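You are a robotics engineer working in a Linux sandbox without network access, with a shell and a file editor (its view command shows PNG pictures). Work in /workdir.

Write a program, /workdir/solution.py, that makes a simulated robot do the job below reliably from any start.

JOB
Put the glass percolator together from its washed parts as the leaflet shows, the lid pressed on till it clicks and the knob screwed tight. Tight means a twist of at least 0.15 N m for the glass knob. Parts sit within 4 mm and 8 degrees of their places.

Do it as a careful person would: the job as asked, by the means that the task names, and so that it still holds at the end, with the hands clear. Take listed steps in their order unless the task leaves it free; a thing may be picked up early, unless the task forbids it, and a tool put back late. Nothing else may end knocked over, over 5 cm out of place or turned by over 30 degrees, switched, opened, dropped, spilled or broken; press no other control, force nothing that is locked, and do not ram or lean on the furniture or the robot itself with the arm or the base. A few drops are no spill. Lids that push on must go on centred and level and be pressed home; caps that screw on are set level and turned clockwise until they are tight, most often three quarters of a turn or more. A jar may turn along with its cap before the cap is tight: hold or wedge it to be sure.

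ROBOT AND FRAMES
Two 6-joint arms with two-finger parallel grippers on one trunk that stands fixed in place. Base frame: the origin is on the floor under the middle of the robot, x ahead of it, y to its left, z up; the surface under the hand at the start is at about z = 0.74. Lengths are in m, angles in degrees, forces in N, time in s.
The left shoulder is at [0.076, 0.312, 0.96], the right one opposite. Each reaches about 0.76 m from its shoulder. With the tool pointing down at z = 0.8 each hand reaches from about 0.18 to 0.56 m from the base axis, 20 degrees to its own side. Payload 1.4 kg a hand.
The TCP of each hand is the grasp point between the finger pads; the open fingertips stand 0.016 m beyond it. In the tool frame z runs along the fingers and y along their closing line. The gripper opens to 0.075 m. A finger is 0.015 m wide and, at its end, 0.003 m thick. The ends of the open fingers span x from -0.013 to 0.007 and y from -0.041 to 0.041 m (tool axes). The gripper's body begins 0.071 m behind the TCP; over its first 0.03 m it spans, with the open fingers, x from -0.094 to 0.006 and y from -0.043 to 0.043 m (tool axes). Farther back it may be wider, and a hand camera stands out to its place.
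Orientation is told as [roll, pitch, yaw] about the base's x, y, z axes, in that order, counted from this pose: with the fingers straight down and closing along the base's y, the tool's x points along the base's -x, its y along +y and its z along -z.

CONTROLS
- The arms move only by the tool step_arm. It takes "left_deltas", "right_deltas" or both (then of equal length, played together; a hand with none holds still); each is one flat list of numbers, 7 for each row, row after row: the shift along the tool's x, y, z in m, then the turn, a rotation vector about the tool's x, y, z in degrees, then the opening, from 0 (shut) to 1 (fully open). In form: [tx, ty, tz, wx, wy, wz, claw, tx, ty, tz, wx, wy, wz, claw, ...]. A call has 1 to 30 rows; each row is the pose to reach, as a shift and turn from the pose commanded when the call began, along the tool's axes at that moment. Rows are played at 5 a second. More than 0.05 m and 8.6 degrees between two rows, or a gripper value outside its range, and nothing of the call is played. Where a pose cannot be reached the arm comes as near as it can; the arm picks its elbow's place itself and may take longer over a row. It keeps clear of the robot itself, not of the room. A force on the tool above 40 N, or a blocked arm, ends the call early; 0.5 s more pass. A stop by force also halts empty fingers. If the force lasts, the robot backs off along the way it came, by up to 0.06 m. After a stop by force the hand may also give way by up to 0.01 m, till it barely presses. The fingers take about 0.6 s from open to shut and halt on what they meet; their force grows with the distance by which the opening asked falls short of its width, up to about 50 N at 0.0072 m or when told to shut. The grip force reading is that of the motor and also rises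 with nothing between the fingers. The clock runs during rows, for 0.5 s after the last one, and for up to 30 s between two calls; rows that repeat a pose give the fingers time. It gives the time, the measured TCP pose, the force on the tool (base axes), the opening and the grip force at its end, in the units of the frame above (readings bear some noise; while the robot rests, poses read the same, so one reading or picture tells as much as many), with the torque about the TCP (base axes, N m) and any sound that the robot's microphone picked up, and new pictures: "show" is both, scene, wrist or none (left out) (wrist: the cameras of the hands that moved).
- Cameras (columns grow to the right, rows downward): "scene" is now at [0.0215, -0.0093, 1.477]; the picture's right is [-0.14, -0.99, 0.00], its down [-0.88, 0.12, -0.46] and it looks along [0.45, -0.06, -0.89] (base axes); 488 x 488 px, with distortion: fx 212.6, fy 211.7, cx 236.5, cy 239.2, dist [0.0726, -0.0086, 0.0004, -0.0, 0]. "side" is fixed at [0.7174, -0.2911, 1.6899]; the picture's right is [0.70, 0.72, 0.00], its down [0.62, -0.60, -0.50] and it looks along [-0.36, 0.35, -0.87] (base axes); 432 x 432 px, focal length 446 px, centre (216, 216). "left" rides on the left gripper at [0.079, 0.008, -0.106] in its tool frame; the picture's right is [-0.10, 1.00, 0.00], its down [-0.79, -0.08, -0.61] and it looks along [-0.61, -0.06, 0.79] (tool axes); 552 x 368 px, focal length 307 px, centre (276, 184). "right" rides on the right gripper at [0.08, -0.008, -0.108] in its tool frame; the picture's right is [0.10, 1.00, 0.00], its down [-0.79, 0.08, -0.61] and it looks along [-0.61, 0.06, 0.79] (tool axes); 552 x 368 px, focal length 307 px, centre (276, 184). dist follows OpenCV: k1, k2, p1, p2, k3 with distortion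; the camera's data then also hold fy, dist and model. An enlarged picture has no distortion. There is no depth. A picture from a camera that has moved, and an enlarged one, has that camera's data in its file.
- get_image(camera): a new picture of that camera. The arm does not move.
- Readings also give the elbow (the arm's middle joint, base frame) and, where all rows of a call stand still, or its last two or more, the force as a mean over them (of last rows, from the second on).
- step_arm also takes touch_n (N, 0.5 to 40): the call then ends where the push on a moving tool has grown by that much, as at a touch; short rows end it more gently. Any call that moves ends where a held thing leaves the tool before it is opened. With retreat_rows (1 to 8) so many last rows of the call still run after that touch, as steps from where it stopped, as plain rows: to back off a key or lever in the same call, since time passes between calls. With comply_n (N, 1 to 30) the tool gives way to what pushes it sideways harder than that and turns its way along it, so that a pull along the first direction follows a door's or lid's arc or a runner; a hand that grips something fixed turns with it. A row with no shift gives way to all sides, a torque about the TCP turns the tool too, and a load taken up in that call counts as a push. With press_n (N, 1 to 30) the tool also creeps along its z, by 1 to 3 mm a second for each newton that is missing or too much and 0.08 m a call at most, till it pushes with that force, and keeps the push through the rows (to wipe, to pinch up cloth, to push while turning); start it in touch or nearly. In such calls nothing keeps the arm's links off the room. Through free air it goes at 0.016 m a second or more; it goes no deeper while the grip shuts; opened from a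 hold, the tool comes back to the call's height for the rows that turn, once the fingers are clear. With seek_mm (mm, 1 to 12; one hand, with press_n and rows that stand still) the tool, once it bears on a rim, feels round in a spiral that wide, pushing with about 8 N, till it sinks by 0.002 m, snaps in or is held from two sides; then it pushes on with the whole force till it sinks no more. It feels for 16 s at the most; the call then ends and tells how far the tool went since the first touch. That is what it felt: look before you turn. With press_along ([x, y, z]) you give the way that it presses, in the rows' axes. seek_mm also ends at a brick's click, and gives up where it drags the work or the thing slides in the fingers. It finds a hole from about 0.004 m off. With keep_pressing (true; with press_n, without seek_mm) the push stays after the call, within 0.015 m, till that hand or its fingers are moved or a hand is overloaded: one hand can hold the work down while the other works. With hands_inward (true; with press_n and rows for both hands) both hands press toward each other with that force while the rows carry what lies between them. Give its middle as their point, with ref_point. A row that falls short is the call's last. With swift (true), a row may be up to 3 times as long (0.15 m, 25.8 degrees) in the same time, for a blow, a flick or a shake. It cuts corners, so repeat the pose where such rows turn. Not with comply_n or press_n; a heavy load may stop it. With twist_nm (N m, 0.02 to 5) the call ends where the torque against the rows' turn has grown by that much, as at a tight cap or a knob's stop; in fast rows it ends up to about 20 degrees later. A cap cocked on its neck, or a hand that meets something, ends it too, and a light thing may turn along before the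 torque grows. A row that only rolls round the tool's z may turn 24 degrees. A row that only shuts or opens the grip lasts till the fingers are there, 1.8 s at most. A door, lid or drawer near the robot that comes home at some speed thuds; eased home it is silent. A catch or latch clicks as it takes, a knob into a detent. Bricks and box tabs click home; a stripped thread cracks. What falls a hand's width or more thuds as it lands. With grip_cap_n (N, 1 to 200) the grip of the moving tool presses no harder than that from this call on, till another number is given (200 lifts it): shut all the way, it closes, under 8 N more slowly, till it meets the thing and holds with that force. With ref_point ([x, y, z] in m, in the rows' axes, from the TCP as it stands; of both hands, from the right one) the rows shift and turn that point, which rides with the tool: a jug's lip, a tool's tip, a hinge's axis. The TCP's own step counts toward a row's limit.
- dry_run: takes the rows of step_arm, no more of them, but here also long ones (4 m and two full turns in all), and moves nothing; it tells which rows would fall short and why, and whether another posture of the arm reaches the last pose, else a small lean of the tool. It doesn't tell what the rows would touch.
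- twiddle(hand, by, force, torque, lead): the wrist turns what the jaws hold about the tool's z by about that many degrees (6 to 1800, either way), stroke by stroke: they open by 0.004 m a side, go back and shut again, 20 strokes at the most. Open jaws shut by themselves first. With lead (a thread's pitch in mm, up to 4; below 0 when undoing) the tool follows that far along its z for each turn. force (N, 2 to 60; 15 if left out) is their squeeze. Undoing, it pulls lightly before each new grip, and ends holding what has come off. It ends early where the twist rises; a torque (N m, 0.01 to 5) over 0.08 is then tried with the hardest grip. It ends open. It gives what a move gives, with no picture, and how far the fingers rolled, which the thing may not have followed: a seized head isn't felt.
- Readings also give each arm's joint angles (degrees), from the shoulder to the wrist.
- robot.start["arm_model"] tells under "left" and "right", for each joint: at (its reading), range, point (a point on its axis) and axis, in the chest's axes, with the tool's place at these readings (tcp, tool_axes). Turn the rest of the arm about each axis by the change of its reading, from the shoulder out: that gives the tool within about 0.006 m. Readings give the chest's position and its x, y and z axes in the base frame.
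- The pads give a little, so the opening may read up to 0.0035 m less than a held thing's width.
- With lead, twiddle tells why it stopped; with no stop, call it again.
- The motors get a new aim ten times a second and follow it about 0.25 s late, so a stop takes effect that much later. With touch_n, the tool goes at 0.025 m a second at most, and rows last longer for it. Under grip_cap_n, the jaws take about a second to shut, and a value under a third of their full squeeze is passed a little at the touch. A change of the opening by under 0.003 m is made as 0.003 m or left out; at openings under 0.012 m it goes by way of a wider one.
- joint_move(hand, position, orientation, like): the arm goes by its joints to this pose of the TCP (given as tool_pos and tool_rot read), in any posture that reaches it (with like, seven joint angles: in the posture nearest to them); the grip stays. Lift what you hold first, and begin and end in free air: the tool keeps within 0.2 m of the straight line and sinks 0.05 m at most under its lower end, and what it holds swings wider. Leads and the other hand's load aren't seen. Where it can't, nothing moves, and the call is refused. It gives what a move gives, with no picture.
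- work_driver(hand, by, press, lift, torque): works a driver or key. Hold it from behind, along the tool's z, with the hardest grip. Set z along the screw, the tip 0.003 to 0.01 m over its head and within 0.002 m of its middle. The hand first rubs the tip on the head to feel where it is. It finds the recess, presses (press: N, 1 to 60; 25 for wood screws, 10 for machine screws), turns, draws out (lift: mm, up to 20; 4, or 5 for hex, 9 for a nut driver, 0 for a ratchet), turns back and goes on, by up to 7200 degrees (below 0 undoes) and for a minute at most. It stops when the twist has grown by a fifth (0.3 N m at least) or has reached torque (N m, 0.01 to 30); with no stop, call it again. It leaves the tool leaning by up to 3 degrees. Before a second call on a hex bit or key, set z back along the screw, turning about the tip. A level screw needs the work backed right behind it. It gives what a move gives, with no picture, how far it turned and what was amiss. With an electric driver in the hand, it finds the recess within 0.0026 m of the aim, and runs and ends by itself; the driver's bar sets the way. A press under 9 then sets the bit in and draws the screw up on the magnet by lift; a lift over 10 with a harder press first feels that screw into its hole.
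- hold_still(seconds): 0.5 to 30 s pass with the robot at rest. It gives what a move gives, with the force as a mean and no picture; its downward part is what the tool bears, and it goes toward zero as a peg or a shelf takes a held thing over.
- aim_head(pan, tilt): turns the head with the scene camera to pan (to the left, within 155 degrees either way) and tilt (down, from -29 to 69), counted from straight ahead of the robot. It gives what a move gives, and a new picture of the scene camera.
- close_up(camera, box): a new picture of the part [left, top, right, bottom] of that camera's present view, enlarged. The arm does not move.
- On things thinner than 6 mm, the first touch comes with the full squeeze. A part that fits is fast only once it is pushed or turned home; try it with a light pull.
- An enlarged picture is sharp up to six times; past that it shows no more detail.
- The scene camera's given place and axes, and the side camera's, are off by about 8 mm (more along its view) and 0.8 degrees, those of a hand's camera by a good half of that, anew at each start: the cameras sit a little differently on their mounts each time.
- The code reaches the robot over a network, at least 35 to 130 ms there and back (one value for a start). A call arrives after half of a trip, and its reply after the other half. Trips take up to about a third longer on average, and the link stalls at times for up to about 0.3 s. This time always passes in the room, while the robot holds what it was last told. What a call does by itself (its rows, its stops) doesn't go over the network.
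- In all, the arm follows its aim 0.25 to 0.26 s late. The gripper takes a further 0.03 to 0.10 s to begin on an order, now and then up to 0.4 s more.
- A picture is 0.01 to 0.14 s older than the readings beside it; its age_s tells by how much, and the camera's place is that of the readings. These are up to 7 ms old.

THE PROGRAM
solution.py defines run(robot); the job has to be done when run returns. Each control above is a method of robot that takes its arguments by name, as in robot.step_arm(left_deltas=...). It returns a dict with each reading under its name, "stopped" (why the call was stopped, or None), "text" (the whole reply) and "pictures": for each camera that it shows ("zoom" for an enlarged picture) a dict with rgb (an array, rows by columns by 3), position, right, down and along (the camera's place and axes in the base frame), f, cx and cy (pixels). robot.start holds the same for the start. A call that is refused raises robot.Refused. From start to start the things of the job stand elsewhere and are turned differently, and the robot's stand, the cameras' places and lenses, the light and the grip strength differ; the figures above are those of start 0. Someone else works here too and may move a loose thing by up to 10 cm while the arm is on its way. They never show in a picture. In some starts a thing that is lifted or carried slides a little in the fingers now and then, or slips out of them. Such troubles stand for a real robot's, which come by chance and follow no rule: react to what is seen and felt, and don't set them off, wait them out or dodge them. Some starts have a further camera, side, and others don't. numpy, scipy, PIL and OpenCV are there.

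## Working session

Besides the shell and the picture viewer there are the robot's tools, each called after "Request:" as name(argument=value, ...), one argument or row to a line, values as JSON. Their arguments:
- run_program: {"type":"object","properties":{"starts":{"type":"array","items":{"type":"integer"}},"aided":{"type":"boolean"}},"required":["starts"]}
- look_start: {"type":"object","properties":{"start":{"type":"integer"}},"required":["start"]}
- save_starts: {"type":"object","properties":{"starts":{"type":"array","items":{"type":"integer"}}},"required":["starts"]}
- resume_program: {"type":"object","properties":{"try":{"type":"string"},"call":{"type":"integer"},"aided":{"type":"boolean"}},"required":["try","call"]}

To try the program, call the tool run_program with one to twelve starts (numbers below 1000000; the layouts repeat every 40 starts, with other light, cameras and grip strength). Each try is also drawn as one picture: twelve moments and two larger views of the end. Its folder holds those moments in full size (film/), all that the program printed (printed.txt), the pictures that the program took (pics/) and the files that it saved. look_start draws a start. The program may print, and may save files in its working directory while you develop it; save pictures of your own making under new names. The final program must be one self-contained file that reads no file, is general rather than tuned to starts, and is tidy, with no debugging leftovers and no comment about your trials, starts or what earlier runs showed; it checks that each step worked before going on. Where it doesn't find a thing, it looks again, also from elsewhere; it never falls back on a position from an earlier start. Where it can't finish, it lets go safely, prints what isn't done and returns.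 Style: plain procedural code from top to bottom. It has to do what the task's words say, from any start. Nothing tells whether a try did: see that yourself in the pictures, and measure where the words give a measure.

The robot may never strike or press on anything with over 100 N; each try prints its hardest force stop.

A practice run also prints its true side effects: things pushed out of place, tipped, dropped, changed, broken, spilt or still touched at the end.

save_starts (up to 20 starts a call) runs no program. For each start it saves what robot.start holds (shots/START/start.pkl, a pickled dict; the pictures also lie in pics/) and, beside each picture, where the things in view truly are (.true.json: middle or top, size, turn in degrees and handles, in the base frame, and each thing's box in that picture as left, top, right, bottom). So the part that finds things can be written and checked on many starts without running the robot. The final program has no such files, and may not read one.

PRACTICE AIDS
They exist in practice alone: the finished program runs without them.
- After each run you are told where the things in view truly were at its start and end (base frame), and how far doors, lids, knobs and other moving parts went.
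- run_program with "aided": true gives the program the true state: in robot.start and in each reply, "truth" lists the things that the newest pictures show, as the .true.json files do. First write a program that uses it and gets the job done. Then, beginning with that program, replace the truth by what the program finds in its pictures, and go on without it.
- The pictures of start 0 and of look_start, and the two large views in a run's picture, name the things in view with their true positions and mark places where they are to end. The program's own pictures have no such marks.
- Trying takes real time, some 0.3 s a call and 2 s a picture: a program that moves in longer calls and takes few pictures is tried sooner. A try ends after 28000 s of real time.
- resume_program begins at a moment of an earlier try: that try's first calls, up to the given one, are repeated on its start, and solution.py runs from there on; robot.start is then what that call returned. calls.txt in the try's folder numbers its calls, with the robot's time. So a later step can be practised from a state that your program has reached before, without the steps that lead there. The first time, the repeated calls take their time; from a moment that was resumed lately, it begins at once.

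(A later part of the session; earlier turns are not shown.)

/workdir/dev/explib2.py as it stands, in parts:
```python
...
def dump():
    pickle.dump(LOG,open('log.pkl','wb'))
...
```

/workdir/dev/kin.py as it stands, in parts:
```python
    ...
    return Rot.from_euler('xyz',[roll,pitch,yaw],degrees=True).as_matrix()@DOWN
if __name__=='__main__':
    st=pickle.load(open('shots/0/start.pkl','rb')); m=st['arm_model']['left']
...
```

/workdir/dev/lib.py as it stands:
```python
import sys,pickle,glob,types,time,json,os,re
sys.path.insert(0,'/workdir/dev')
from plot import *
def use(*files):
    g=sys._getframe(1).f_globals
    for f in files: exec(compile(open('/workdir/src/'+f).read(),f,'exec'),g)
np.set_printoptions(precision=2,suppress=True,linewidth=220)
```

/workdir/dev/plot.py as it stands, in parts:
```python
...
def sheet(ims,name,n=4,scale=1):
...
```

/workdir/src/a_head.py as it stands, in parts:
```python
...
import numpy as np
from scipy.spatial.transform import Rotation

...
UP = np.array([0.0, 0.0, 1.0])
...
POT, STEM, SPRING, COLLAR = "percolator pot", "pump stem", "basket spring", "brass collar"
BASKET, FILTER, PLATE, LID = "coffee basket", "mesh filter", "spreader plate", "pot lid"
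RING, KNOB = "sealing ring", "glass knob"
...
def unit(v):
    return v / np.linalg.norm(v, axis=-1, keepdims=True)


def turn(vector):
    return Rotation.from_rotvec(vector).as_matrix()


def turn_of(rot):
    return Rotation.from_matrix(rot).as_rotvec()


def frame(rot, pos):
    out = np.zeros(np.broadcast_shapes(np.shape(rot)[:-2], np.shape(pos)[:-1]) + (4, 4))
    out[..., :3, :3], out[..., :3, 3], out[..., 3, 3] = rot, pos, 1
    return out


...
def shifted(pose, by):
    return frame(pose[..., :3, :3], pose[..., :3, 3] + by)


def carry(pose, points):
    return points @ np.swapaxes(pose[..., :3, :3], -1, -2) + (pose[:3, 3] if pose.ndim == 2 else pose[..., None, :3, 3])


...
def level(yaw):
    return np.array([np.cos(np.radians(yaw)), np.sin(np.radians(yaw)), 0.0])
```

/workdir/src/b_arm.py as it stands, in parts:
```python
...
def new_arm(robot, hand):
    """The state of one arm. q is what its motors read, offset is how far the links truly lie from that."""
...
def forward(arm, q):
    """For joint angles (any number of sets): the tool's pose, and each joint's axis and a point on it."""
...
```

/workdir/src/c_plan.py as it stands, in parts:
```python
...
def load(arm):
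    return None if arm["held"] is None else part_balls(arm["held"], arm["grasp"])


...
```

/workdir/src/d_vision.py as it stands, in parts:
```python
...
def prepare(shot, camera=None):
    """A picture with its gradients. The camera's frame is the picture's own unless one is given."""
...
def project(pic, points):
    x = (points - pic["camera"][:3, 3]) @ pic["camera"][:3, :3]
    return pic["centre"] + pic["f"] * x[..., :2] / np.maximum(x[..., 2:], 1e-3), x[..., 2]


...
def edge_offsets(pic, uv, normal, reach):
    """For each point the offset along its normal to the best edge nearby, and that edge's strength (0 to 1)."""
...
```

View /workdir/tmp/a.png

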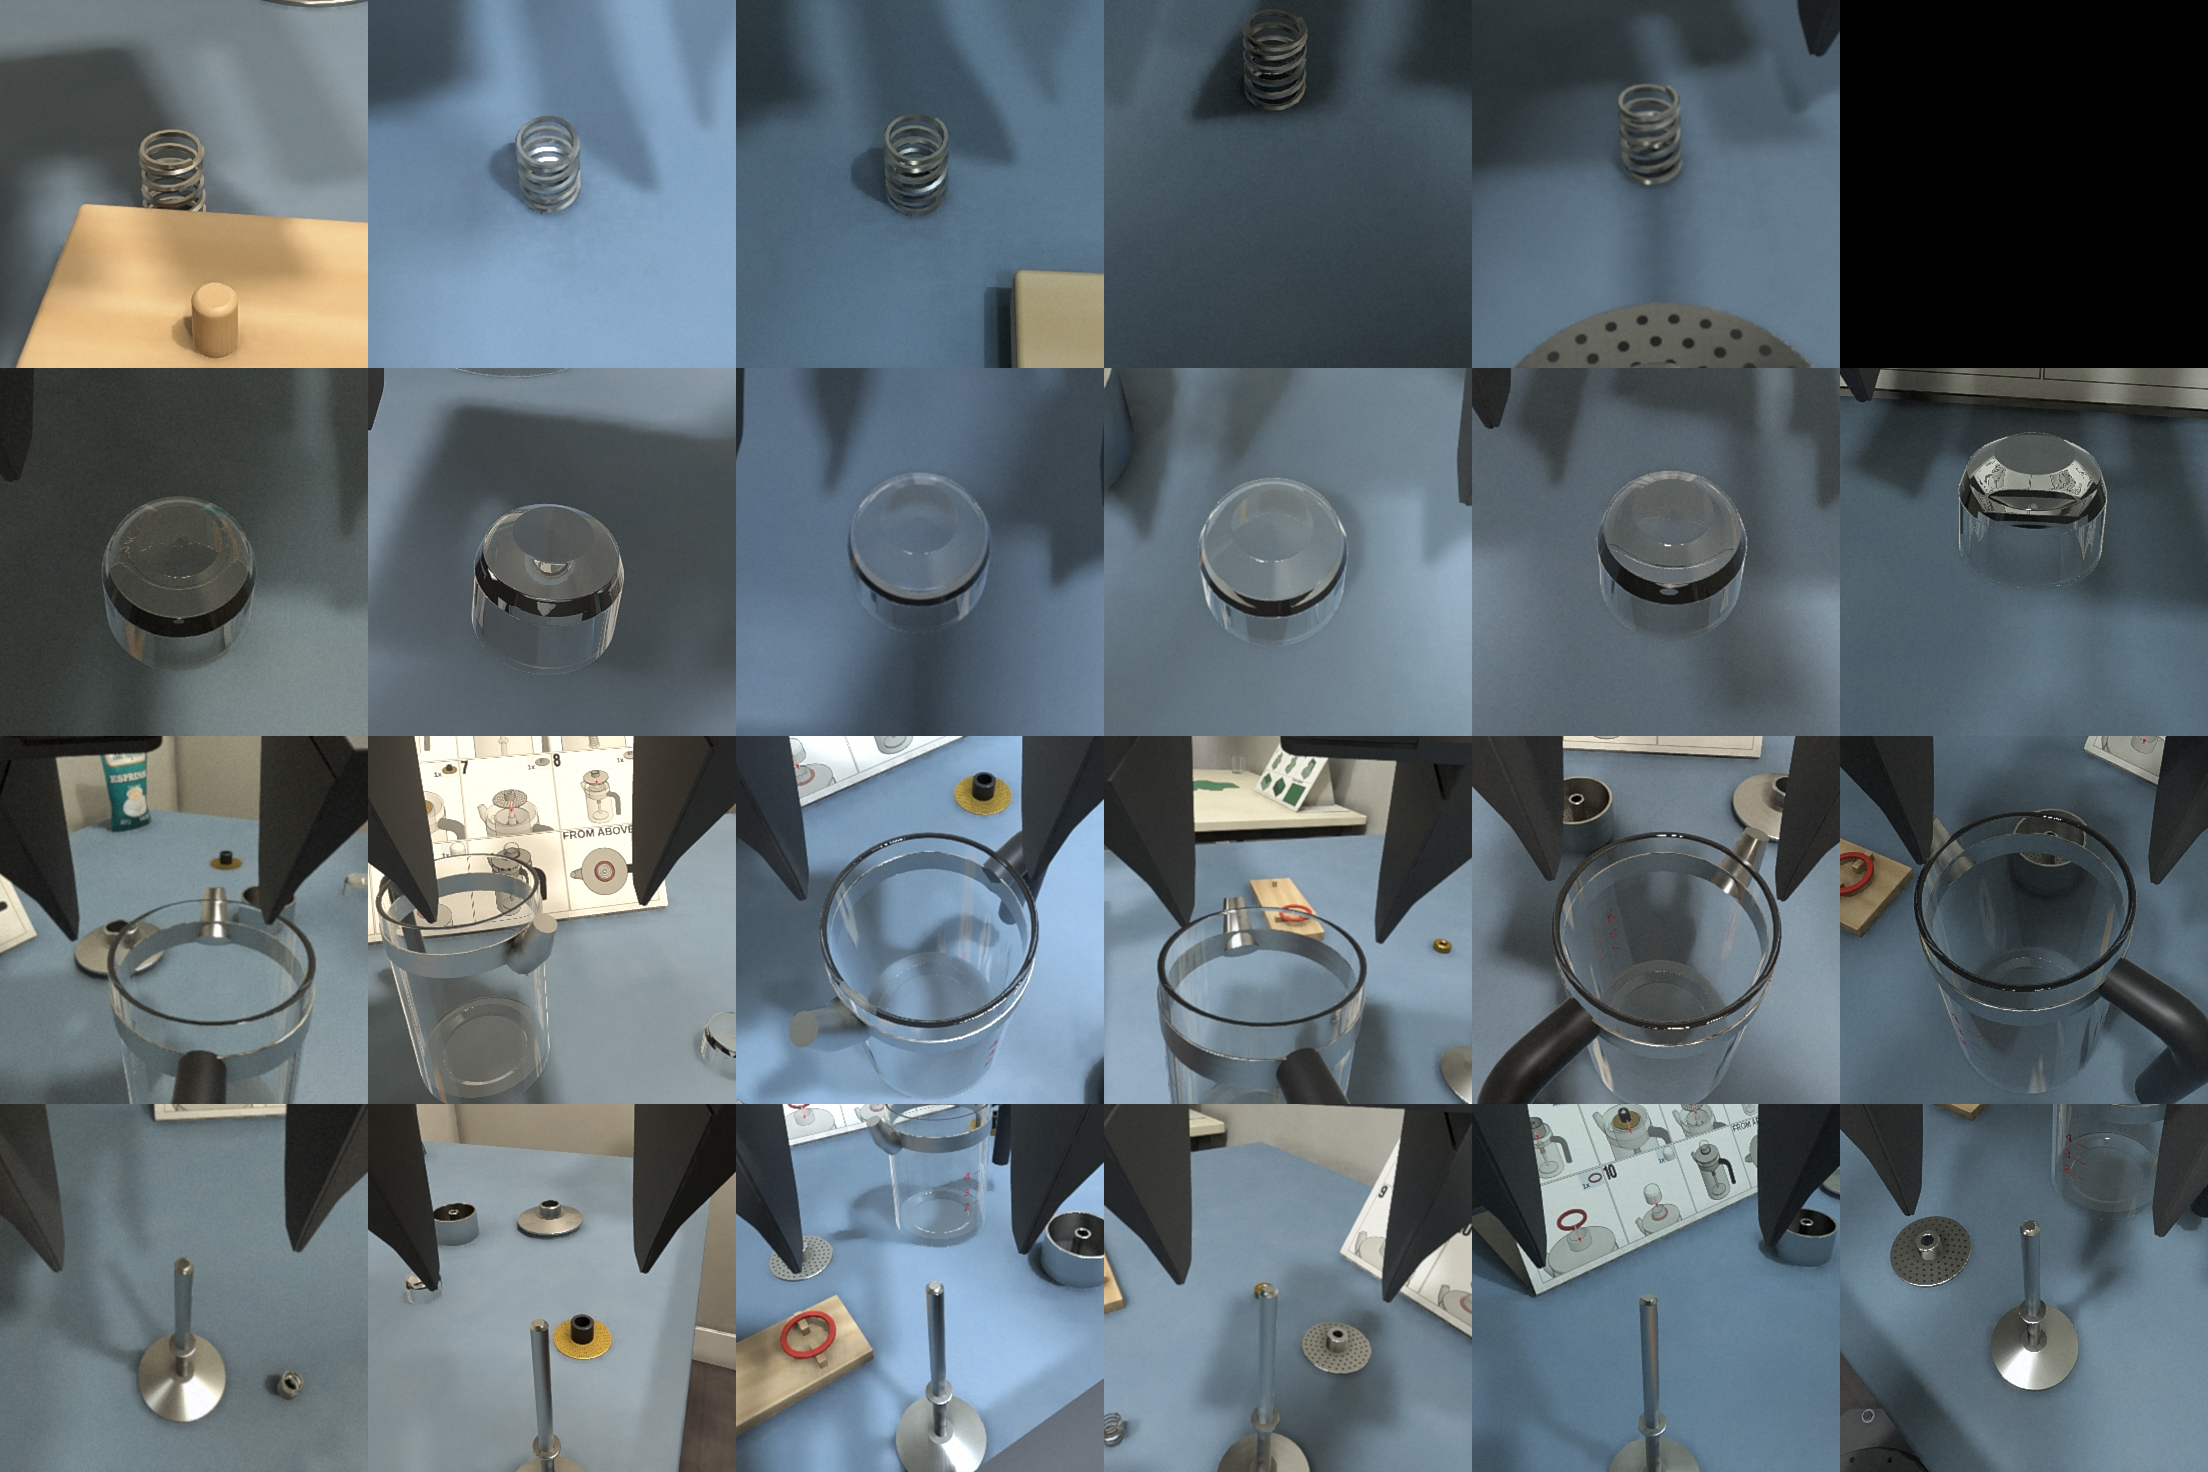

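```bash
cd /workdir; sed -i 's/^from scipy.spatial.transform import Rotation/from scipy.spatial import ConvexHull\nfrom scipy.spatial.transform import Rotation/' src/a_head.py
cat >> src/d_vision.py <<'E'

NEAR, FAR = 1, -1


def circle(r, z, half=0, bulge=0.0):
    """A round edge, or its near or far half. With a bulge it is the outline of a rounded edge of that radius
    round this circle: the outer outline, or below zero the inner one."""
    a = np.linspace(0, 2 * np.pi, 8 * int(4.5 + r / 5), endpoint=False)
    return np.column_stack(np.broadcast_arrays(r * np.cos(a), r * np.sin(a), z, -np.sin(a), np.cos(a), 0, bulge, half))


def flanks(r, low, high):
    """The two outlines of a cylinder."""
    z = np.linspace(low, high, 7 + 2 * int((high - low) / 8))[1:-1]
    return np.vstack([np.column_stack(np.broadcast_arrays(0, 0, z, 0, 0, 1, side, 0)) for side in (r, -r)])


def wire(points, radius):
    """The two outlines of a bent wire."""
    along = unit(np.gradient(points, axis=0))
    return np.vstack([np.column_stack([points, along, np.full(len(points), side), np.zeros(len(points))])
                      for side in (radius, -radius)])


def coil(r, turns, heights, radius):
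    t = np.linspace(turns[0], turns[-1], 130)
    return wire(np.c_[r * np.cos(2 * np.pi * t), r * np.sin(2 * np.pi * t), np.interp(t, turns, heights)], radius)


def model(profile, *edges):
    """Edges, and the profile (r, z, r, z, ...) of a solid of revolution just inside them that hides what is behind."""
    e = np.vstack(edges)
    return {"at": e[:, :3] / 1000, "along": e[:, 3:6], "bulge": e[:, 6] / 1000, "half": e[:, 7],
            "profile": np.reshape(profile, (-1, 2)) / 1000}


def behind_solid(profile, points, eye):
    """Which points a solid of revolution hides from the eye (all in the solid's frame)."""
    way = unit(eye - points)
    rise = np.where(np.abs(way[:, 2:]) < 1e-4, 1e-4, way[:, 2:])
    r0, z0 = profile[:-1].T
    dr, dz = np.diff(profile, axis=0).T
    t0, dt = (z0 - points[:, 2:]) / rise, dz / rise
    ax, ay = points[:, :1] + way[:, :1] * t0, points[:, 1:2] + way[:, 1:2] * t0
    bx, by = way[:, :1] * dt, way[:, 1:2] * dt
    a, b, c = bx * bx + by * by - dr * dr, ax * bx + ay * by - r0 * dr, ax * ax + ay * ay - r0 * r0
    root = b * b - a * c
    out = np.zeros(len(points), bool)
    for sign in (-1, 1):
        s = (-b + sign * np.sqrt(np.maximum(root, 0))) / np.where(a == 0, 1e-18, a)
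        out |= ((root > 1e-9 * b * b) & (s >= 0) & (s <= 1) & (t0 + s * dt > 0.0005)).any(1)
    return out


def behind_hull(planes, points, eye, margin=0.0004):
    """Which points a convex body, given by its planes, hides from the eye."""
    here, there = points @ planes[:, :3].T + planes[:, 3] - margin, planes[:, :3] @ eye + planes[:, 3] - margin
    cut = here / np.where(here == there, 1e-12, here - there)
    enter = np.where(here > 0, np.where(there > 0, np.inf, cut), 0).max(1)
    return enter < np.where((there > 0) & (here <= 0), cut, 1).min(1)


def outline(m, pose, pic):
    """The model's edge points in the base frame, their pixels, their normals there, and which can be seen."""
    camera = pic["camera"][:3, 3]
    eye = (camera - pose[:3, 3]) @ pose[:3, :3]
    t, bulge = m["along"], m["bulge"][:, None]
    v = eye - m["at"]
    v = v - t * (v * t).sum(1, keepdims=True)
    lean = np.minimum(np.abs(bulge) / np.linalg.norm(v, axis=1, keepdims=True), 1)
    local = m["at"] + bulge * np.sqrt(1 - lean ** 2) * np.cross(t, unit(v)) + np.abs(bulge) * lean * unit(v)
    points = carry(pose, local)
    uv, depth = project(pic, points)
    d = unit(project(pic, points + 1e-5 * t @ pose[:3, :3].T)[0] - uv + 1e-12)
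    seen = (depth > 0.02) & (m["half"] * ((eye - m["at"]) * m["at"])[:, :2].sum(1) >= 0)
    seen &= ~behind_solid(m["profile"], local, eye)
    return points, uv, np.c_[d[:, 1], -d[:, 0]], seen


def in_view(pic, points, uv):
    """Which points lie in the picture and behind nothing that is known to be in the way."""
    camera = pic["camera"][:3, 3]
    seen = (uv > 2).all(1) & (uv < np.array(pic["free"].shape[::-1]) - 3).all(1)
    for planes in pic.get("hulls", ()):
        seen &= ~behind_hull(planes, points, camera)
    for profile, pose in pic.get("solids", ()):
        back = np.linalg.inv(pose)
        seen &= ~behind_solid(profile, carry(back, points), carry(back, camera))
    return seen


def fit(m, pose, pics, slack=(0.02, 0.02, 0.02, 6, 6, 0.01), prior=None, reaches=(6, 5, 4, 3, 2.5, 2, 2)):
    """Pull the model's pose onto the edges in the pictures. Slack is how far it may stray from the prior
    along and about the base's axes. Gives the pose, the share of its edges that was found, and the covariance."""
    prior = pose if prior is None else prior
    stiff = np.diag(1 / np.square(np.r_[slack[:3], np.radians(slack[3:])]))
    score, info = 0.0, stiff
    for reach in reaches:
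        rows, offsets, strengths, total = [], [], [], 0
        for pic in pics:
            points, uv, normal, seen = outline(m, pose, pic)
            total += seen.sum()
            seen &= in_view(pic, points, uv)
            if seen.sum() < 8:
                continue
            points, uv, normal = points[seen], uv[seen], normal[seen]
            offset, strength = edge_offsets(pic, uv, normal, reach)
            pull = np.c_[pic["f"] * normal, -((uv - pic["centre"]) * normal).sum(1)] @ pic["camera"][:3, :3].T
            pull /= project(pic, points)[1][:, None]
            rows.append(np.c_[pull, np.cross(points - pose[:3, 3], pull)])
            offsets.append(offset)
            strengths.append(strength)
        if not rows:
            return pose, 0.0, np.linalg.inv(stiff)
        rows, offsets, strengths = np.vstack(rows), np.concatenate(offsets), np.concatenate(strengths)
        off = np.r_[pose[:3, 3] - prior[:3, 3], turn_of(pose[:3, :3] @ prior[:3, :3].T)]
        step = np.zeros(6)
        for width in np.geomspace(reach * 0.6, 0.45 + 0.1 * reach, 5):
            weight = 0.5 * strengths / (1 + ((offsets - rows @ step) / width) ** 2) ** 2
            info = rows.T @ (rows * weight[:, None]) + stiff
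            step = np.linalg.solve(info, rows.T @ (weight * offsets) - stiff @ off)
        score = np.sum(strengths / (1 + (offsets - rows @ step) ** 4)) / max(len(rows), 0.3 * total)
        pose = frame(turn(step[3:]) @ pose[:3, :3], pose[:3, 3] + step[:3])
    return pose, score, np.linalg.inv(info)


def edge_field(pic, blur):
    """How strong the edges are, by doubled direction, as two channels."""
    if ("field", blur) not in pic:
        gx, gy = pic["gx"], pic["gy"]
        xx, yy, xy = ((a * b).sum(2) for a, b in ((gx, gx), (gy, gy), (gx, gy)))
        field = np.dstack([xx - yy, 2 * xy]) / (xx + yy + (2 * pic["grain"] + 1) ** 2)[..., None]
        pic["field", blur] = cv2.GaussianBlur(field * pic["free"][..., None], (0, 0), blur)
    return pic["field", blur]


def slide(m, pose, pic, window, blur=1.6, count=3):
    """Slide the model's outline over the picture by up to so many pixels: the best shifts, with their scores."""
    _, uv, normal, seen = outline(m, pose, pic)
    seen &= (uv > -window).all(1) & (uv < np.array(pic["free"].shape[::-1]) + window).all(1)
    if seen.sum() < 8:
        return []
    uv, normal = np.rint(uv[seen]).astype(int), normal[seen]
    low, high = uv.min(0), uv.max(0)
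    stamp = np.zeros((high[1] - low[1] + 1, high[0] - low[0] + 1, 2), np.float32)
    np.add.at(stamp, (uv[:, 1] - low[1], uv[:, 0] - low[0]), np.c_[normal[:, 0] ** 2 - normal[:, 1] ** 2, 2 * normal.prod(1)])
    shift = np.float32([[1, 0, window - low[0]], [0, 1, window - low[1]]])
    size = stamp.shape[1] + 2 * window, stamp.shape[0] + 2 * window
    area = cv2.warpAffine(edge_field(pic, blur), shift, size, flags=cv2.INTER_NEAREST)
    match = cv2.matchTemplate(area, stamp, cv2.TM_CCORR) / len(uv)
    v, u = np.nonzero(match >= cv2.dilate(match, np.ones((7, 7))))
    return [(match[v[k], u[k]], np.array([u[k], v[k]]) - window) for k in np.argsort(-match[v, u])[:count]]


def locate(m, pose, pic, aside=0.03, deep=0.02, tries=4, spins=(0,), tilt=6.0):
    """Search across and along the line of sight round the expected pose, then fit the best finds."""
    eye = pic["camera"][:3, 3]
    middle = carry(pose, m["at"].mean(0))
    z = project(pic, middle)[1]
    size = np.ptp(m["at"], axis=0).max() * pic["f"] / z
    found = []
    for spin in spins:
        for dz in np.linspace(-deep, deep, 1 + 2 * int(deep / z * size / 7 + 0.6)) if deep / z * size > 2.8 else [0]:
            guess = frame(pose[:3, :3] @ turn(UP * np.radians(spin)), pose[:3, 3] + (middle - eye) * dz / z)
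            for score, shift in slide(m, guess, pic, int(np.clip(aside * pic["f"] / z, 2, 250))):
                found.append((score, shifted(guess, pic["camera"][:3, :2] @ shift * (z + dz) / pic["f"])))
    found.sort(key=lambda x: -x[0])
    slack = (0.01, 0.01, 0.01, tilt, tilt, 0.01 if len(spins) == 1 else 20)
    return max((fit(m, guess, [pic], slack) for _, guess in found[:tries]), key=lambda x: x[1], default=(pose, 0.0, None))


# One finger's corners (x, distance from its pad, z in mm): its outline as its camera sees it, and its two bodies.
FINGER_OUTLINE = np.array([[-45.5, 1.64, -29.1], [-9.2, -0.22, 13.06], [4.39, 0.18, 15.85], [4.39, 2.85, 15.04],
                           [4.64, 7.59, -12.16], [4.88, 24.15, -52.24]])
FINGER_WAIST = [[4.6, 0.5, -12.2], [4.6, 7.6, -12.2], [-31, 0.9, -12.2], [-31, 7.6, -12.2]]
FINGER_BODIES = (FINGER_WAIST + [[4.4, 0, 15.9], [4.4, 2.9, 15.1], [-10, 0, 14], [-10, 2.9, 14]],
                 FINGER_WAIST + [[5, 3, -64], [5, 25, -52], [6, 25, -64], [-73, 2.5, -64], [-73, 25, -64]])
RAILS = [[x, y, z] for x in (-94, 7) for y in (-62, 62) for z in (-62.5, -90)]


def both_fingers(corners, gap):
    return [(np.array(corners) + [0, gap * 500, 0]) * [1, side, 1] for side in (1, -1)]


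def hand_picture(shot, tool, mount, gap):
    """A hand camera's picture, with the hand's own shape marked as being in the way."""
    pic = prepare(shot, tool @ mount)
    bodies = [carry(tool, np.array(c) / 1000) for c in [RAILS] + [f for b in FINGER_BODIES for f in both_fingers(b, gap)]]
    pic["hulls"] = [ConvexHull(corners).equations for corners in bodies]
    covered = np.zeros(pic["free"].shape, np.uint8)
    for corners in bodies:
        cv2.fillConvexPoly(covered, cv2.convexHull(np.rint(project(pic, corners)[0]).astype(np.int32)), 1)
    pic["free"] = cv2.dilate(covered, np.ones((7, 7))) == 0
    return pic

E
cat > dev/ov.py <<'E'
def overlay(m, pose, pic, scale=2, crop=True, im=None, size=None):
    pts, uv, normal, seen = outline(m, pose, pic); seen&=in_view(pic,pts,uv)
    if size and seen.any(): scale=size/(np.ptp(uv[seen],axis=0).max()+24)
    if im is None:
        im = cv2.resize((255*(pic["rgb"]/255.)**0.8).astype(np.uint8), None, fx=scale, fy=scale, interpolation=cv2.INTER_CUBIC)
    if not seen.any(): return im
    off, st = edge_offsets(pic, uv[seen], normal[seen], 2)
    for (u, v), o, s in zip((uv[seen] + 0.5) * scale - 0.5, off, st):
        cv2.circle(im, (int(u * 16), int(v * 16)), 14, (0, 255, 0) if s > 0.4 and abs(o) < 1 else (255, 0, 255), -1, cv2.LINE_AA, 4)
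    if crop:
        lo = np.maximum((uv[seen].min(0) - 12) * scale, 0).astype(int); hi = ((uv[seen].max(0) + 12) * scale).astype(int)
        im = im[lo[1]:hi[1], lo[0]:hi[0]]
    return np.ascontiguousarray(im[::-1,::-1] if pic['rgb'].shape[1]==552 else im)
E
cat > dev/models.py <<'E'
# parametrised models: name -> (function, start values, fixed names)
PM={
COLLAR:(lambda R,H,p,rh,q,rf,zf,rn,zn: model([4.8,0.3,R-0.5,0.3,R-0.5,H-0.5,5.2,H-0.5,4.8,0.3],
    circle(R-p,H-p,FAR,p),circle(R-p,p,NEAR,p),flanks(R,1,8),circle(rh+q,H-q,NEAR,-q),circle(rf,zf,FAR),circle(rn,zn,NEAR)),
    dict(R=9.75,H=9,p=0.8,rh=4.6,q=0.8,rf=4.6,zf=8.2,rn=9.5,zn=8.6),['R']),
PLATE:(lambda R,t,H,rb,p,rh,zh,rf,zf,rn,zn: model([5,0.3,R-0.4,0.3,R-0.4,t-0.3,rb-0.3,t-0.3,rb-0.3,H-0.5,5,H-0.5,5,0.3],
    circle(R,t),circle(R,0,NEAR),circle(rb-p,H-p,FAR,p),flanks(rb,3,14),circle(rh,zh,NEAR),circle(rf,zf,FAR),circle(rn,zn,NEAR),circle(rb,t,NEAR)),
    dict(R=30,t=1.5,H=15,rb=8.5,p=0.8,rh=4.7,zh=15,rf=4.6,zf=14.5,rn=8.3,zn=14.7),['R']),
FILTER:(lambda R,t,H,rb,p,rh,zh,rf,zf,zb: model([7.5,0.3,R-0.4,0.3,R-0.4,t-0.3,rb-0.3,t-0.3,rb-0.3,H-0.7,7.5,H-0.7,7.5,0.3],
    circle(R,t,FAR),circle(R,0,NEAR),circle(rb-p,H-p,FAR,p),flanks(rb,3,19),circle(rh,zh,NEAR),circle(rf,zf,FAR),circle(rb,zb,NEAR)),
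    dict(R=26.5,t=1.5,H=20,rb=10.5,p=1,rh=7.2,zh=20,rf=7,zf=19.5,zb=1.5),['R']),
BASKET:(lambda R,H,ri,rt,Ht,rh,p: model([5,0.3,R-0.4,0.3,R-0.4,H-0.3,ri+0.3,H-0.3,ri+0.3,2,rt-0.3,2,rt-0.3,Ht-0.3,5,Ht-0.3,5,0.3],
    circle(R,H),circle(ri,H),circle(R-p,p,NEAR,p),flanks(R,2,34),circle(rt,Ht),circle(rh,Ht),flanks(rt,10,34)),
    dict(R=30,H=36,ri=28,rt=6.5,Ht=36,rh=4.6,p=0.5),['R']),
LID:(lambda R,z1,z0,rn,H,ri,zb,rs: model([40,0.3,40,z0+0.3,R-0.4,z0+0.3,R-0.4,z1-0.3,19,18.3,rn-0.3,18.3,rn-0.3,H-0.3,ri+0.3,H-0.3,ri+0.3,15],
    circle(R,z1),circle(R,z0,NEAR),circle(rn,H),circle(ri,H),flanks(rn,20,31),circle(rn,zb,NEAR)),
    dict(R=46,z1=10,z0=7.5,rn=14,H=32,ri=11.5,zb=19,rs=41),['R','H']),
RING:(lambda R,ri,H,p,q: model([ri+0.5,0.6,R-0.5,0.6,R-0.5,H-0.6,ri+0.5,H-0.6,ri+0.5,0.6],
    circle(R-p,H-p,FAR,p),circle(R-p,p,NEAR,p),circle(ri+q,H-q,NEAR,-q),circle(ri+q,q,FAR,-q)),
    dict(R=20,ri=15.5,H=3.8,p=1.2,q=1.2),['R']),
KNOB:(lambda R,z1,r2,z2,r3,H,p: model([0,0.3,R-0.4,0.3,R-0.4,z1-0.2,r2-0.3,z2-0.3,r3,H-0.4,0,H-0.4],
    circle(R,z1),circle(r2,z2),circle(r3,H),circle(R-p,p,NEAR,p),flanks(R,1,17)),
    dict(R=19,z1=18,r2=16.5,z2=24,r3=9,H=28,p=0.3),['R']),
POT:(lambda R,z,p,rb,z1,z0,rw,rg: model([rb-1,z0+0.3,rb-1,z1-0.3],
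    circle(R,z,0,p),circle(R,z,0,-p),circle(rb,z1),circle(rb,z0),flanks(rw,8,100)),
    dict(R=43.2,z=129,p=1.3,rb=45,z1=119,z0=107,rw=44,rg=0),['rb','z']),
STEM:(lambda R,t,r,H,zc,rt,rf,zf,tf: model([0,0.3,R-0.4,0.3,R-0.4,t-0.3,7,13,r-0.3,13,r-0.3,zf-tf+0.3,rf-0.3,zf-tf+0.3,rf-0.3,zf-0.3,r-0.3,zf-0.3,r-0.3,zc-0.2,rt-0.2,H-0.2,0,H-0.2],
    circle(R,t),circle(R,0,NEAR),flanks(r,16,72),flanks(r,80,139),circle(r,zc),circle(rt,H),circle(rf,zf),circle(rf,zf-tf,NEAR)),
    dict(R=28,t=3,r=4,H=142,zc=140,rt=2.2,rf=7,zf=62,tf=2),['R']),
SPRING:(lambda r,w,t1,t2,t3,z0,z1,z2,z3: model([],coil(r,[0,t1,t2,t3],[z0,z1,z2,z3],w)),
    dict(r=6.1,w=0.6,t1=0.7,t2=4.8,t3=5.5,z0=0.6,z1=1.5,z2=16.5,z3=17.4),['r','z0']),
}
if os.path.exists('/workdir/tmp/pm.pkl'):
    for n,v in pickle.load(open('/workdir/tmp/pm.pkl','rb')).items(): PM[n][1].update({k:x for k,x in v.items() if k in PM[n][1]})
def M(n,**kw): return PM[n][0](**{**PM[n][1],**kw})
E
cat > dev/views.py <<'E'
from lib import *
use('a_head.py','b_arm.py','d_vision.py','../dev/ov.py','../dev/models.py')
_,MO=pickle.load(open('/workdir/tmp/mounts.pkl','rb'))
def load_views(n):
    out=[]
    for d in sorted(glob.glob('/workdir/runs/01[23]*/log.pkl')):
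        L,TR,st=pickle.load(open(d,'rb'))
        if (n,d[-10:-8]) in((POT,'t1'),(PLATE,'t7')): continue
        for r0,r in zip(L,L[1:]):
            if r['tag']=='zoom' and r['name']==n:
                arm=new_arm(types.SimpleNamespace(start=st),r['hand']); t=TR[n]; c=np.array(t['centre']); c[2]=t['foot_top_z'][0]
                if n==POT: c-=0.0105*level(t['yaw'])
                key=d[-16:-8]+r['hand']; tool=forward(arm,r['q'])[0]
                out.append(dict(key=key,arm=arm,q=r['q'],tool=tool,true=frame(turn(UP*np.radians(t['yaw'])),c),reply=r['reply'],
                     pics=[hand_picture(x['pic'],tool,MO[key],0.075) for x in (r,r0)]))
    return out
E
cat > dev/first.py <<'E'
from views import *
ims=[]
for n in [k for k in PM if any(a in k for a in sys.argv[1:])]:
    V=load_views(n); m=M(n); t=time.time(); out=[]
    for v in V:
        pose,s,c=locate(m,v['true'],v['pics'][0],0.03,0.025,spins=range(0,360,30) if n==SPRING else (0,),tries=6); out.append((pose,s))
    print(n,len(V),round((time.time()-t)/len(V),2),np.sort([s for p,s in out]))
    pickle.dump(out,open(f'/workdir/tmp/poses_{n}.pkl','wb'))
    o=np.argsort([-s for p,s in out])
    ims+=[overlay(m,out[i][0],V[i]['pics'][0],size=430) for i in (o[1],o[len(o)//2])]
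sheet(ims,'/workdir/tmp/a.png',5)
E
time python3 dev/first.py ' '
```

```text
brass collar 24 0.09 [0.57 0.6  0.62 0.63 0.63 0.63 0.63 0.65 0.66 0.66 0.67 0.67 0.68 0.68 0.68 0.68 0.68 0.68 0.7  0.71 0.71 0.73 0.74 0.74]
spreader plate 18 0.15 [0.56 0.59 0.59 0.59 0.61 0.61 0.61 0.65 0.65 0.65 0.66 0.66 0.67 0.67 0.68 0.69 0.7  0.7 ]
mesh filter 24 0.13 [0.64 0.68 0.71 0.72 0.72 0.72 0.72 0.72 0.73 0.73 0.73 0.8  0.8  0.81 0.81 0.81 0.82 0.82 0.82 0.83 0.83 0.84 0.84 0.85]
coffee basket 18 0.17 [0.61 0.64 0.66 0.7  0.71 0.71 0.72 0.72 0.73 0.73 0.76 0.76 0.76 0.76 0.77 0.77 0.79 0.8 ]
pot lid 25 0.15 [0.54 0.54 0.56 0.56 0.57 0.58 0.59 0.6  0.61 0.63 0.64 0.65 0.66 0.67 0.67 0.68 0.68 0.69 0.69 0.7  0.7  0.7  0.72 0.72 0.73]
sealing ring 36 0.11 [0.77 0.78 0.79 0.8  0.82 0.82 0.84 0.85 0.86 0.86 0.86 0.86 0.86 0.86 0.86 0.87 0.87 0.88 0.88 0.88 0.88 0.88 0.88 0.88 0.88 0.88 0.88 0.89 0.89 0.89 0.9  0.9  0.91 0.91 0.92 0.93]
glass knob 20 0.12 [0.37 0.37 0.39 0.41 0.42 0.43 0.43 0.43 0.43 0.44 0.45 0.45 0.45 0.45 0.46 0.46 0.48 0.5  0.51 0.51]
percolator pot 36 0.18 [0.3  0.3  0.31 0.31 0.32 0.32 0.32 0.34 0.34 0.35 0.35 0.35 0.37 0.37 0.37 0.38 0.38 0.4  0.41 0.41 0.43 0.43 0.44 0.46 0.46 0.46 0.47 0.48 0.48 0.48 0.49 0.5  0.5  0.52 0.52 0.54]
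pump stem 33 0.13 [0.25 0.28 0.38 0.39 0.39 0.41 0.41 0.43 0.44 0.5  0.5  0.51 0.51 0.51 0.52 0.52 0.53 0.53 0.53 0.54 0.54 0.54 0.55 0.55 0.55 0.56 0.57 0.57 0.59 0.6  0.61 0.63 0.72]
basket spring 18 0.5 [0.31 0.31 0.33 0.34 0.35 0.35 0.35 0.37 0.39 0.39 0.39 0.4  0.4  0.4  0.41 0.41 0.42 0.42]
real	0m47.422s
user	0m46.764s
sys	0m1.802s
```

View /workdir/tmp/a.png

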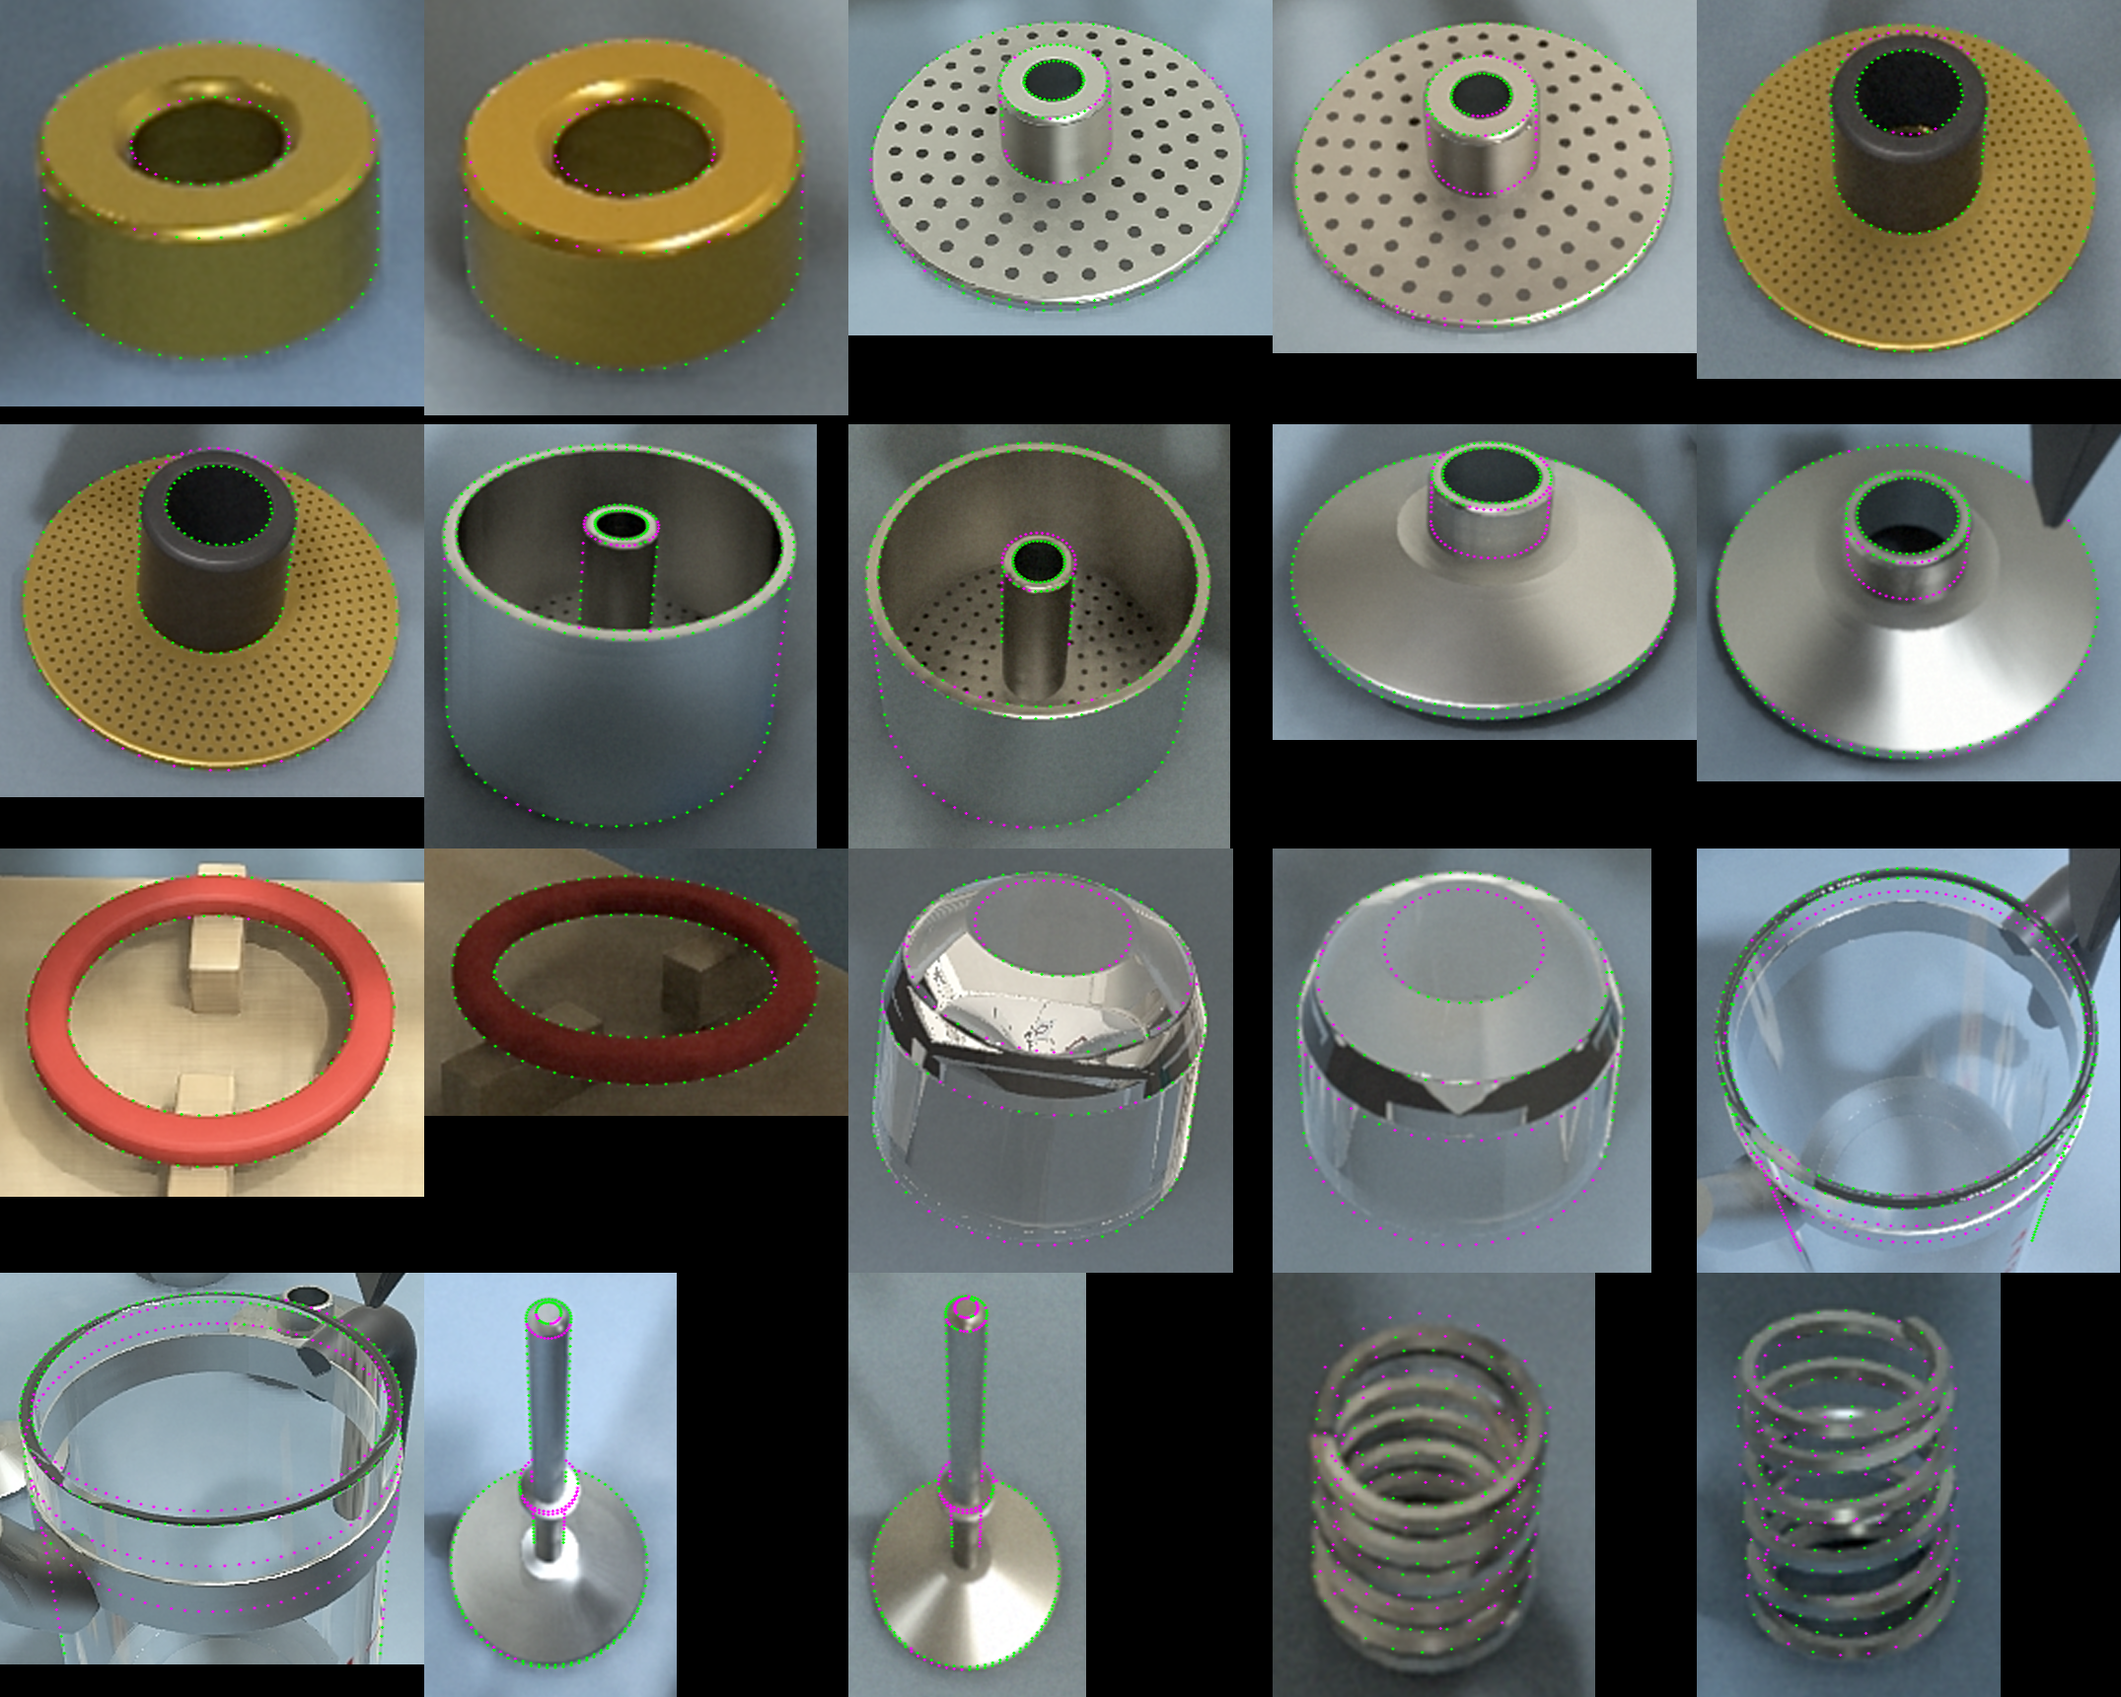

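```bash
cd /workdir; cat > dev/bundle.py <<'E'
from views import *
def bundle(n,V,poses,reaches=(4,3,3,2,2,2),fixed=None,sd=1.0):
    fn,P,fx=PM[n]; keys=[k for k in P if k not in (fixed or fx)]; P0=dict(P)
    for reach in reaches:
        m=fn(**P); ms=[fn(**{**P,k:P[k]+1e-3}) for k in keys]; A=np.eye(len(keys))/sd**2; b=np.array([(P0[k]-P[k])/sd**2 for k in keys]); sc=[]
        for i,v in enumerate(V):
            pic=v['pics'][0]
            poses[i],s,_=fit(m,poses[i],[pic],(0.02,0.02,0.02,6,6,20 if n==SPRING else 0.01),reaches=(reach,2)); sc.append(s)
            pts,uv,nm,seen=outline(m,poses[i],pic); seen&=in_view(pic,pts,uv)
            if seen.sum()<8: continue
            o,st=edge_offsets(pic,uv[seen],nm[seen],reach); w=st/(1+(o/(0.5*reach))**2)**2
            J=np.array([((outline(x,poses[i],pic)[1]-uv)*nm).sum(1)[seen]/1e-3 if len(x['at'])==len(m['at']) else 0*o for x in ms]).T
            pull=np.c_[pic['f']*nm,-((uv-pic['centre'])*nm).sum(1)]@pic['camera'][:3,:3].T/project(pic,pts)[1][:,None]
            K=np.c_[pull,np.cross(pts-poses[i][:3,3],pull)][seen]
            if n!=SPRING: K=K[:,:5]
            KW=K.T*w; Jr=J-K@np.linalg.solve(KW@K+1e-3*np.eye(K.shape[1]),KW@J)
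            A+=(Jr.T*w)@Jr; b+=(Jr.T*w)@o
        for k,d in zip(keys,np.linalg.solve(A,b)): P[k]+=float(np.clip(d,-1,1))
    print(n,round(np.mean(sc),3),' '.join(f'{k}={v:.2f}' for k,v in P.items()),flush=True)
    return np.array(sc)
def save(n):
    old=pickle.load(open('/workdir/tmp/pm.pkl','rb')) if os.path.exists('/workdir/tmp/pm.pkl') else {}
    old[n]=dict(PM[n][1]); pickle.dump(old,open('/workdir/tmp/pm.pkl','wb'))
def relocate(n,V):
    return [locate(M(n),v['true'],v['pics'][0],0.03,0.025,spins=range(0,360,30) if n==SPRING else (0,),tries=6)[:2] for v in V]
if __name__=='__main__':
  ims=[]
  PM[POT][1].update(z1=115,z0=103); PM[STEM][1].update(zf=59)
  for n in [k for k in PM if k!=SPRING]:
    V=load_views(n); poses=[p for p,s in relocate(n,V)]
    sc=bundle(n,V,poses,(6,5,4,4,3,3,2,2,2)); save(n)
    pickle.dump(list(zip(poses,sc)),open(f'/workdir/tmp/poses_{n}.pkl','wb'))
    o=np.argsort(-sc)
    if n in (COLLAR,POT,STEM,KNOB): ims+=[overlay(M(n),poses[i],V[i]['pics'][0],size=430) for i in (o[1],o[len(o)//2])]
  V=load_views(SPRING); out=pickle.load(open(f'/workdir/tmp/poses_{SPRING}.pkl','rb'))
  o=np.argsort([v['pics'][0]['camera'][2,3] for v in V])
  for i in o[:4]:
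      p=V[i]['pics'][0]; u,v=project(p,carry(out[i][0],UP*0.009))[0].astype(int); c=p['rgb'][max(v-65,0):v+65,u-55:u+55][::-1,::-1]
      ims.append(cv2.resize(np.clip(c*(200/np.percentile(c,99)),0,255).astype(np.uint8),None,fx=3.3,fy=3.3,interpolation=cv2.INTER_CUBIC))
  sheet(ims,'/workdir/tmp/a.png',4)
E
time python3 dev/bundle.py
```

```text
brass collar 0.753 R=9.75 H=9.55 p=1.19 rh=4.74 q=2.04 rf=4.48 zf=8.24 rn=9.81 zn=8.34
spreader plate 0.729 R=30.00 t=0.22 H=14.18 rb=8.93 p=1.90 rh=4.63 zh=13.67 rf=4.61 zf=13.65 rn=8.32 zn=13.81
mesh filter 0.921 R=26.50 t=0.15 H=18.05 rb=10.40 p=0.86 rh=7.06 zh=18.41 rf=7.12 zf=18.20 zb=0.45
coffee basket 0.764 R=30.00 H=35.54 ri=27.94 rt=6.20 Ht=35.49 rh=4.53 p=0.77
pot lid 0.763 R=46.00 z1=9.96 z0=7.09 rn=14.06 H=32.00 ri=11.89 zb=18.35 rs=41.00
sealing ring 0.884 R=20.00 ri=15.63 H=3.41 p=0.88 q=0.87
glass knob 0.589 R=19.00 z1=17.72 r2=17.07 z2=23.14 r3=10.03 H=28.16 p=0.56
percolator pot 0.564 R=42.87 z=129.00 p=1.19 rb=45.00 z1=114.48 z0=101.51 rw=44.25 rg=0.00
pump stem 0.598 R=28.00 t=0.26 r=3.85 H=141.86 zc=140.18 rt=2.15 rf=7.48 zf=55.65 tf=0.14
real	0m56.055s
user	0m54.866s
sys	0m1.597s
```

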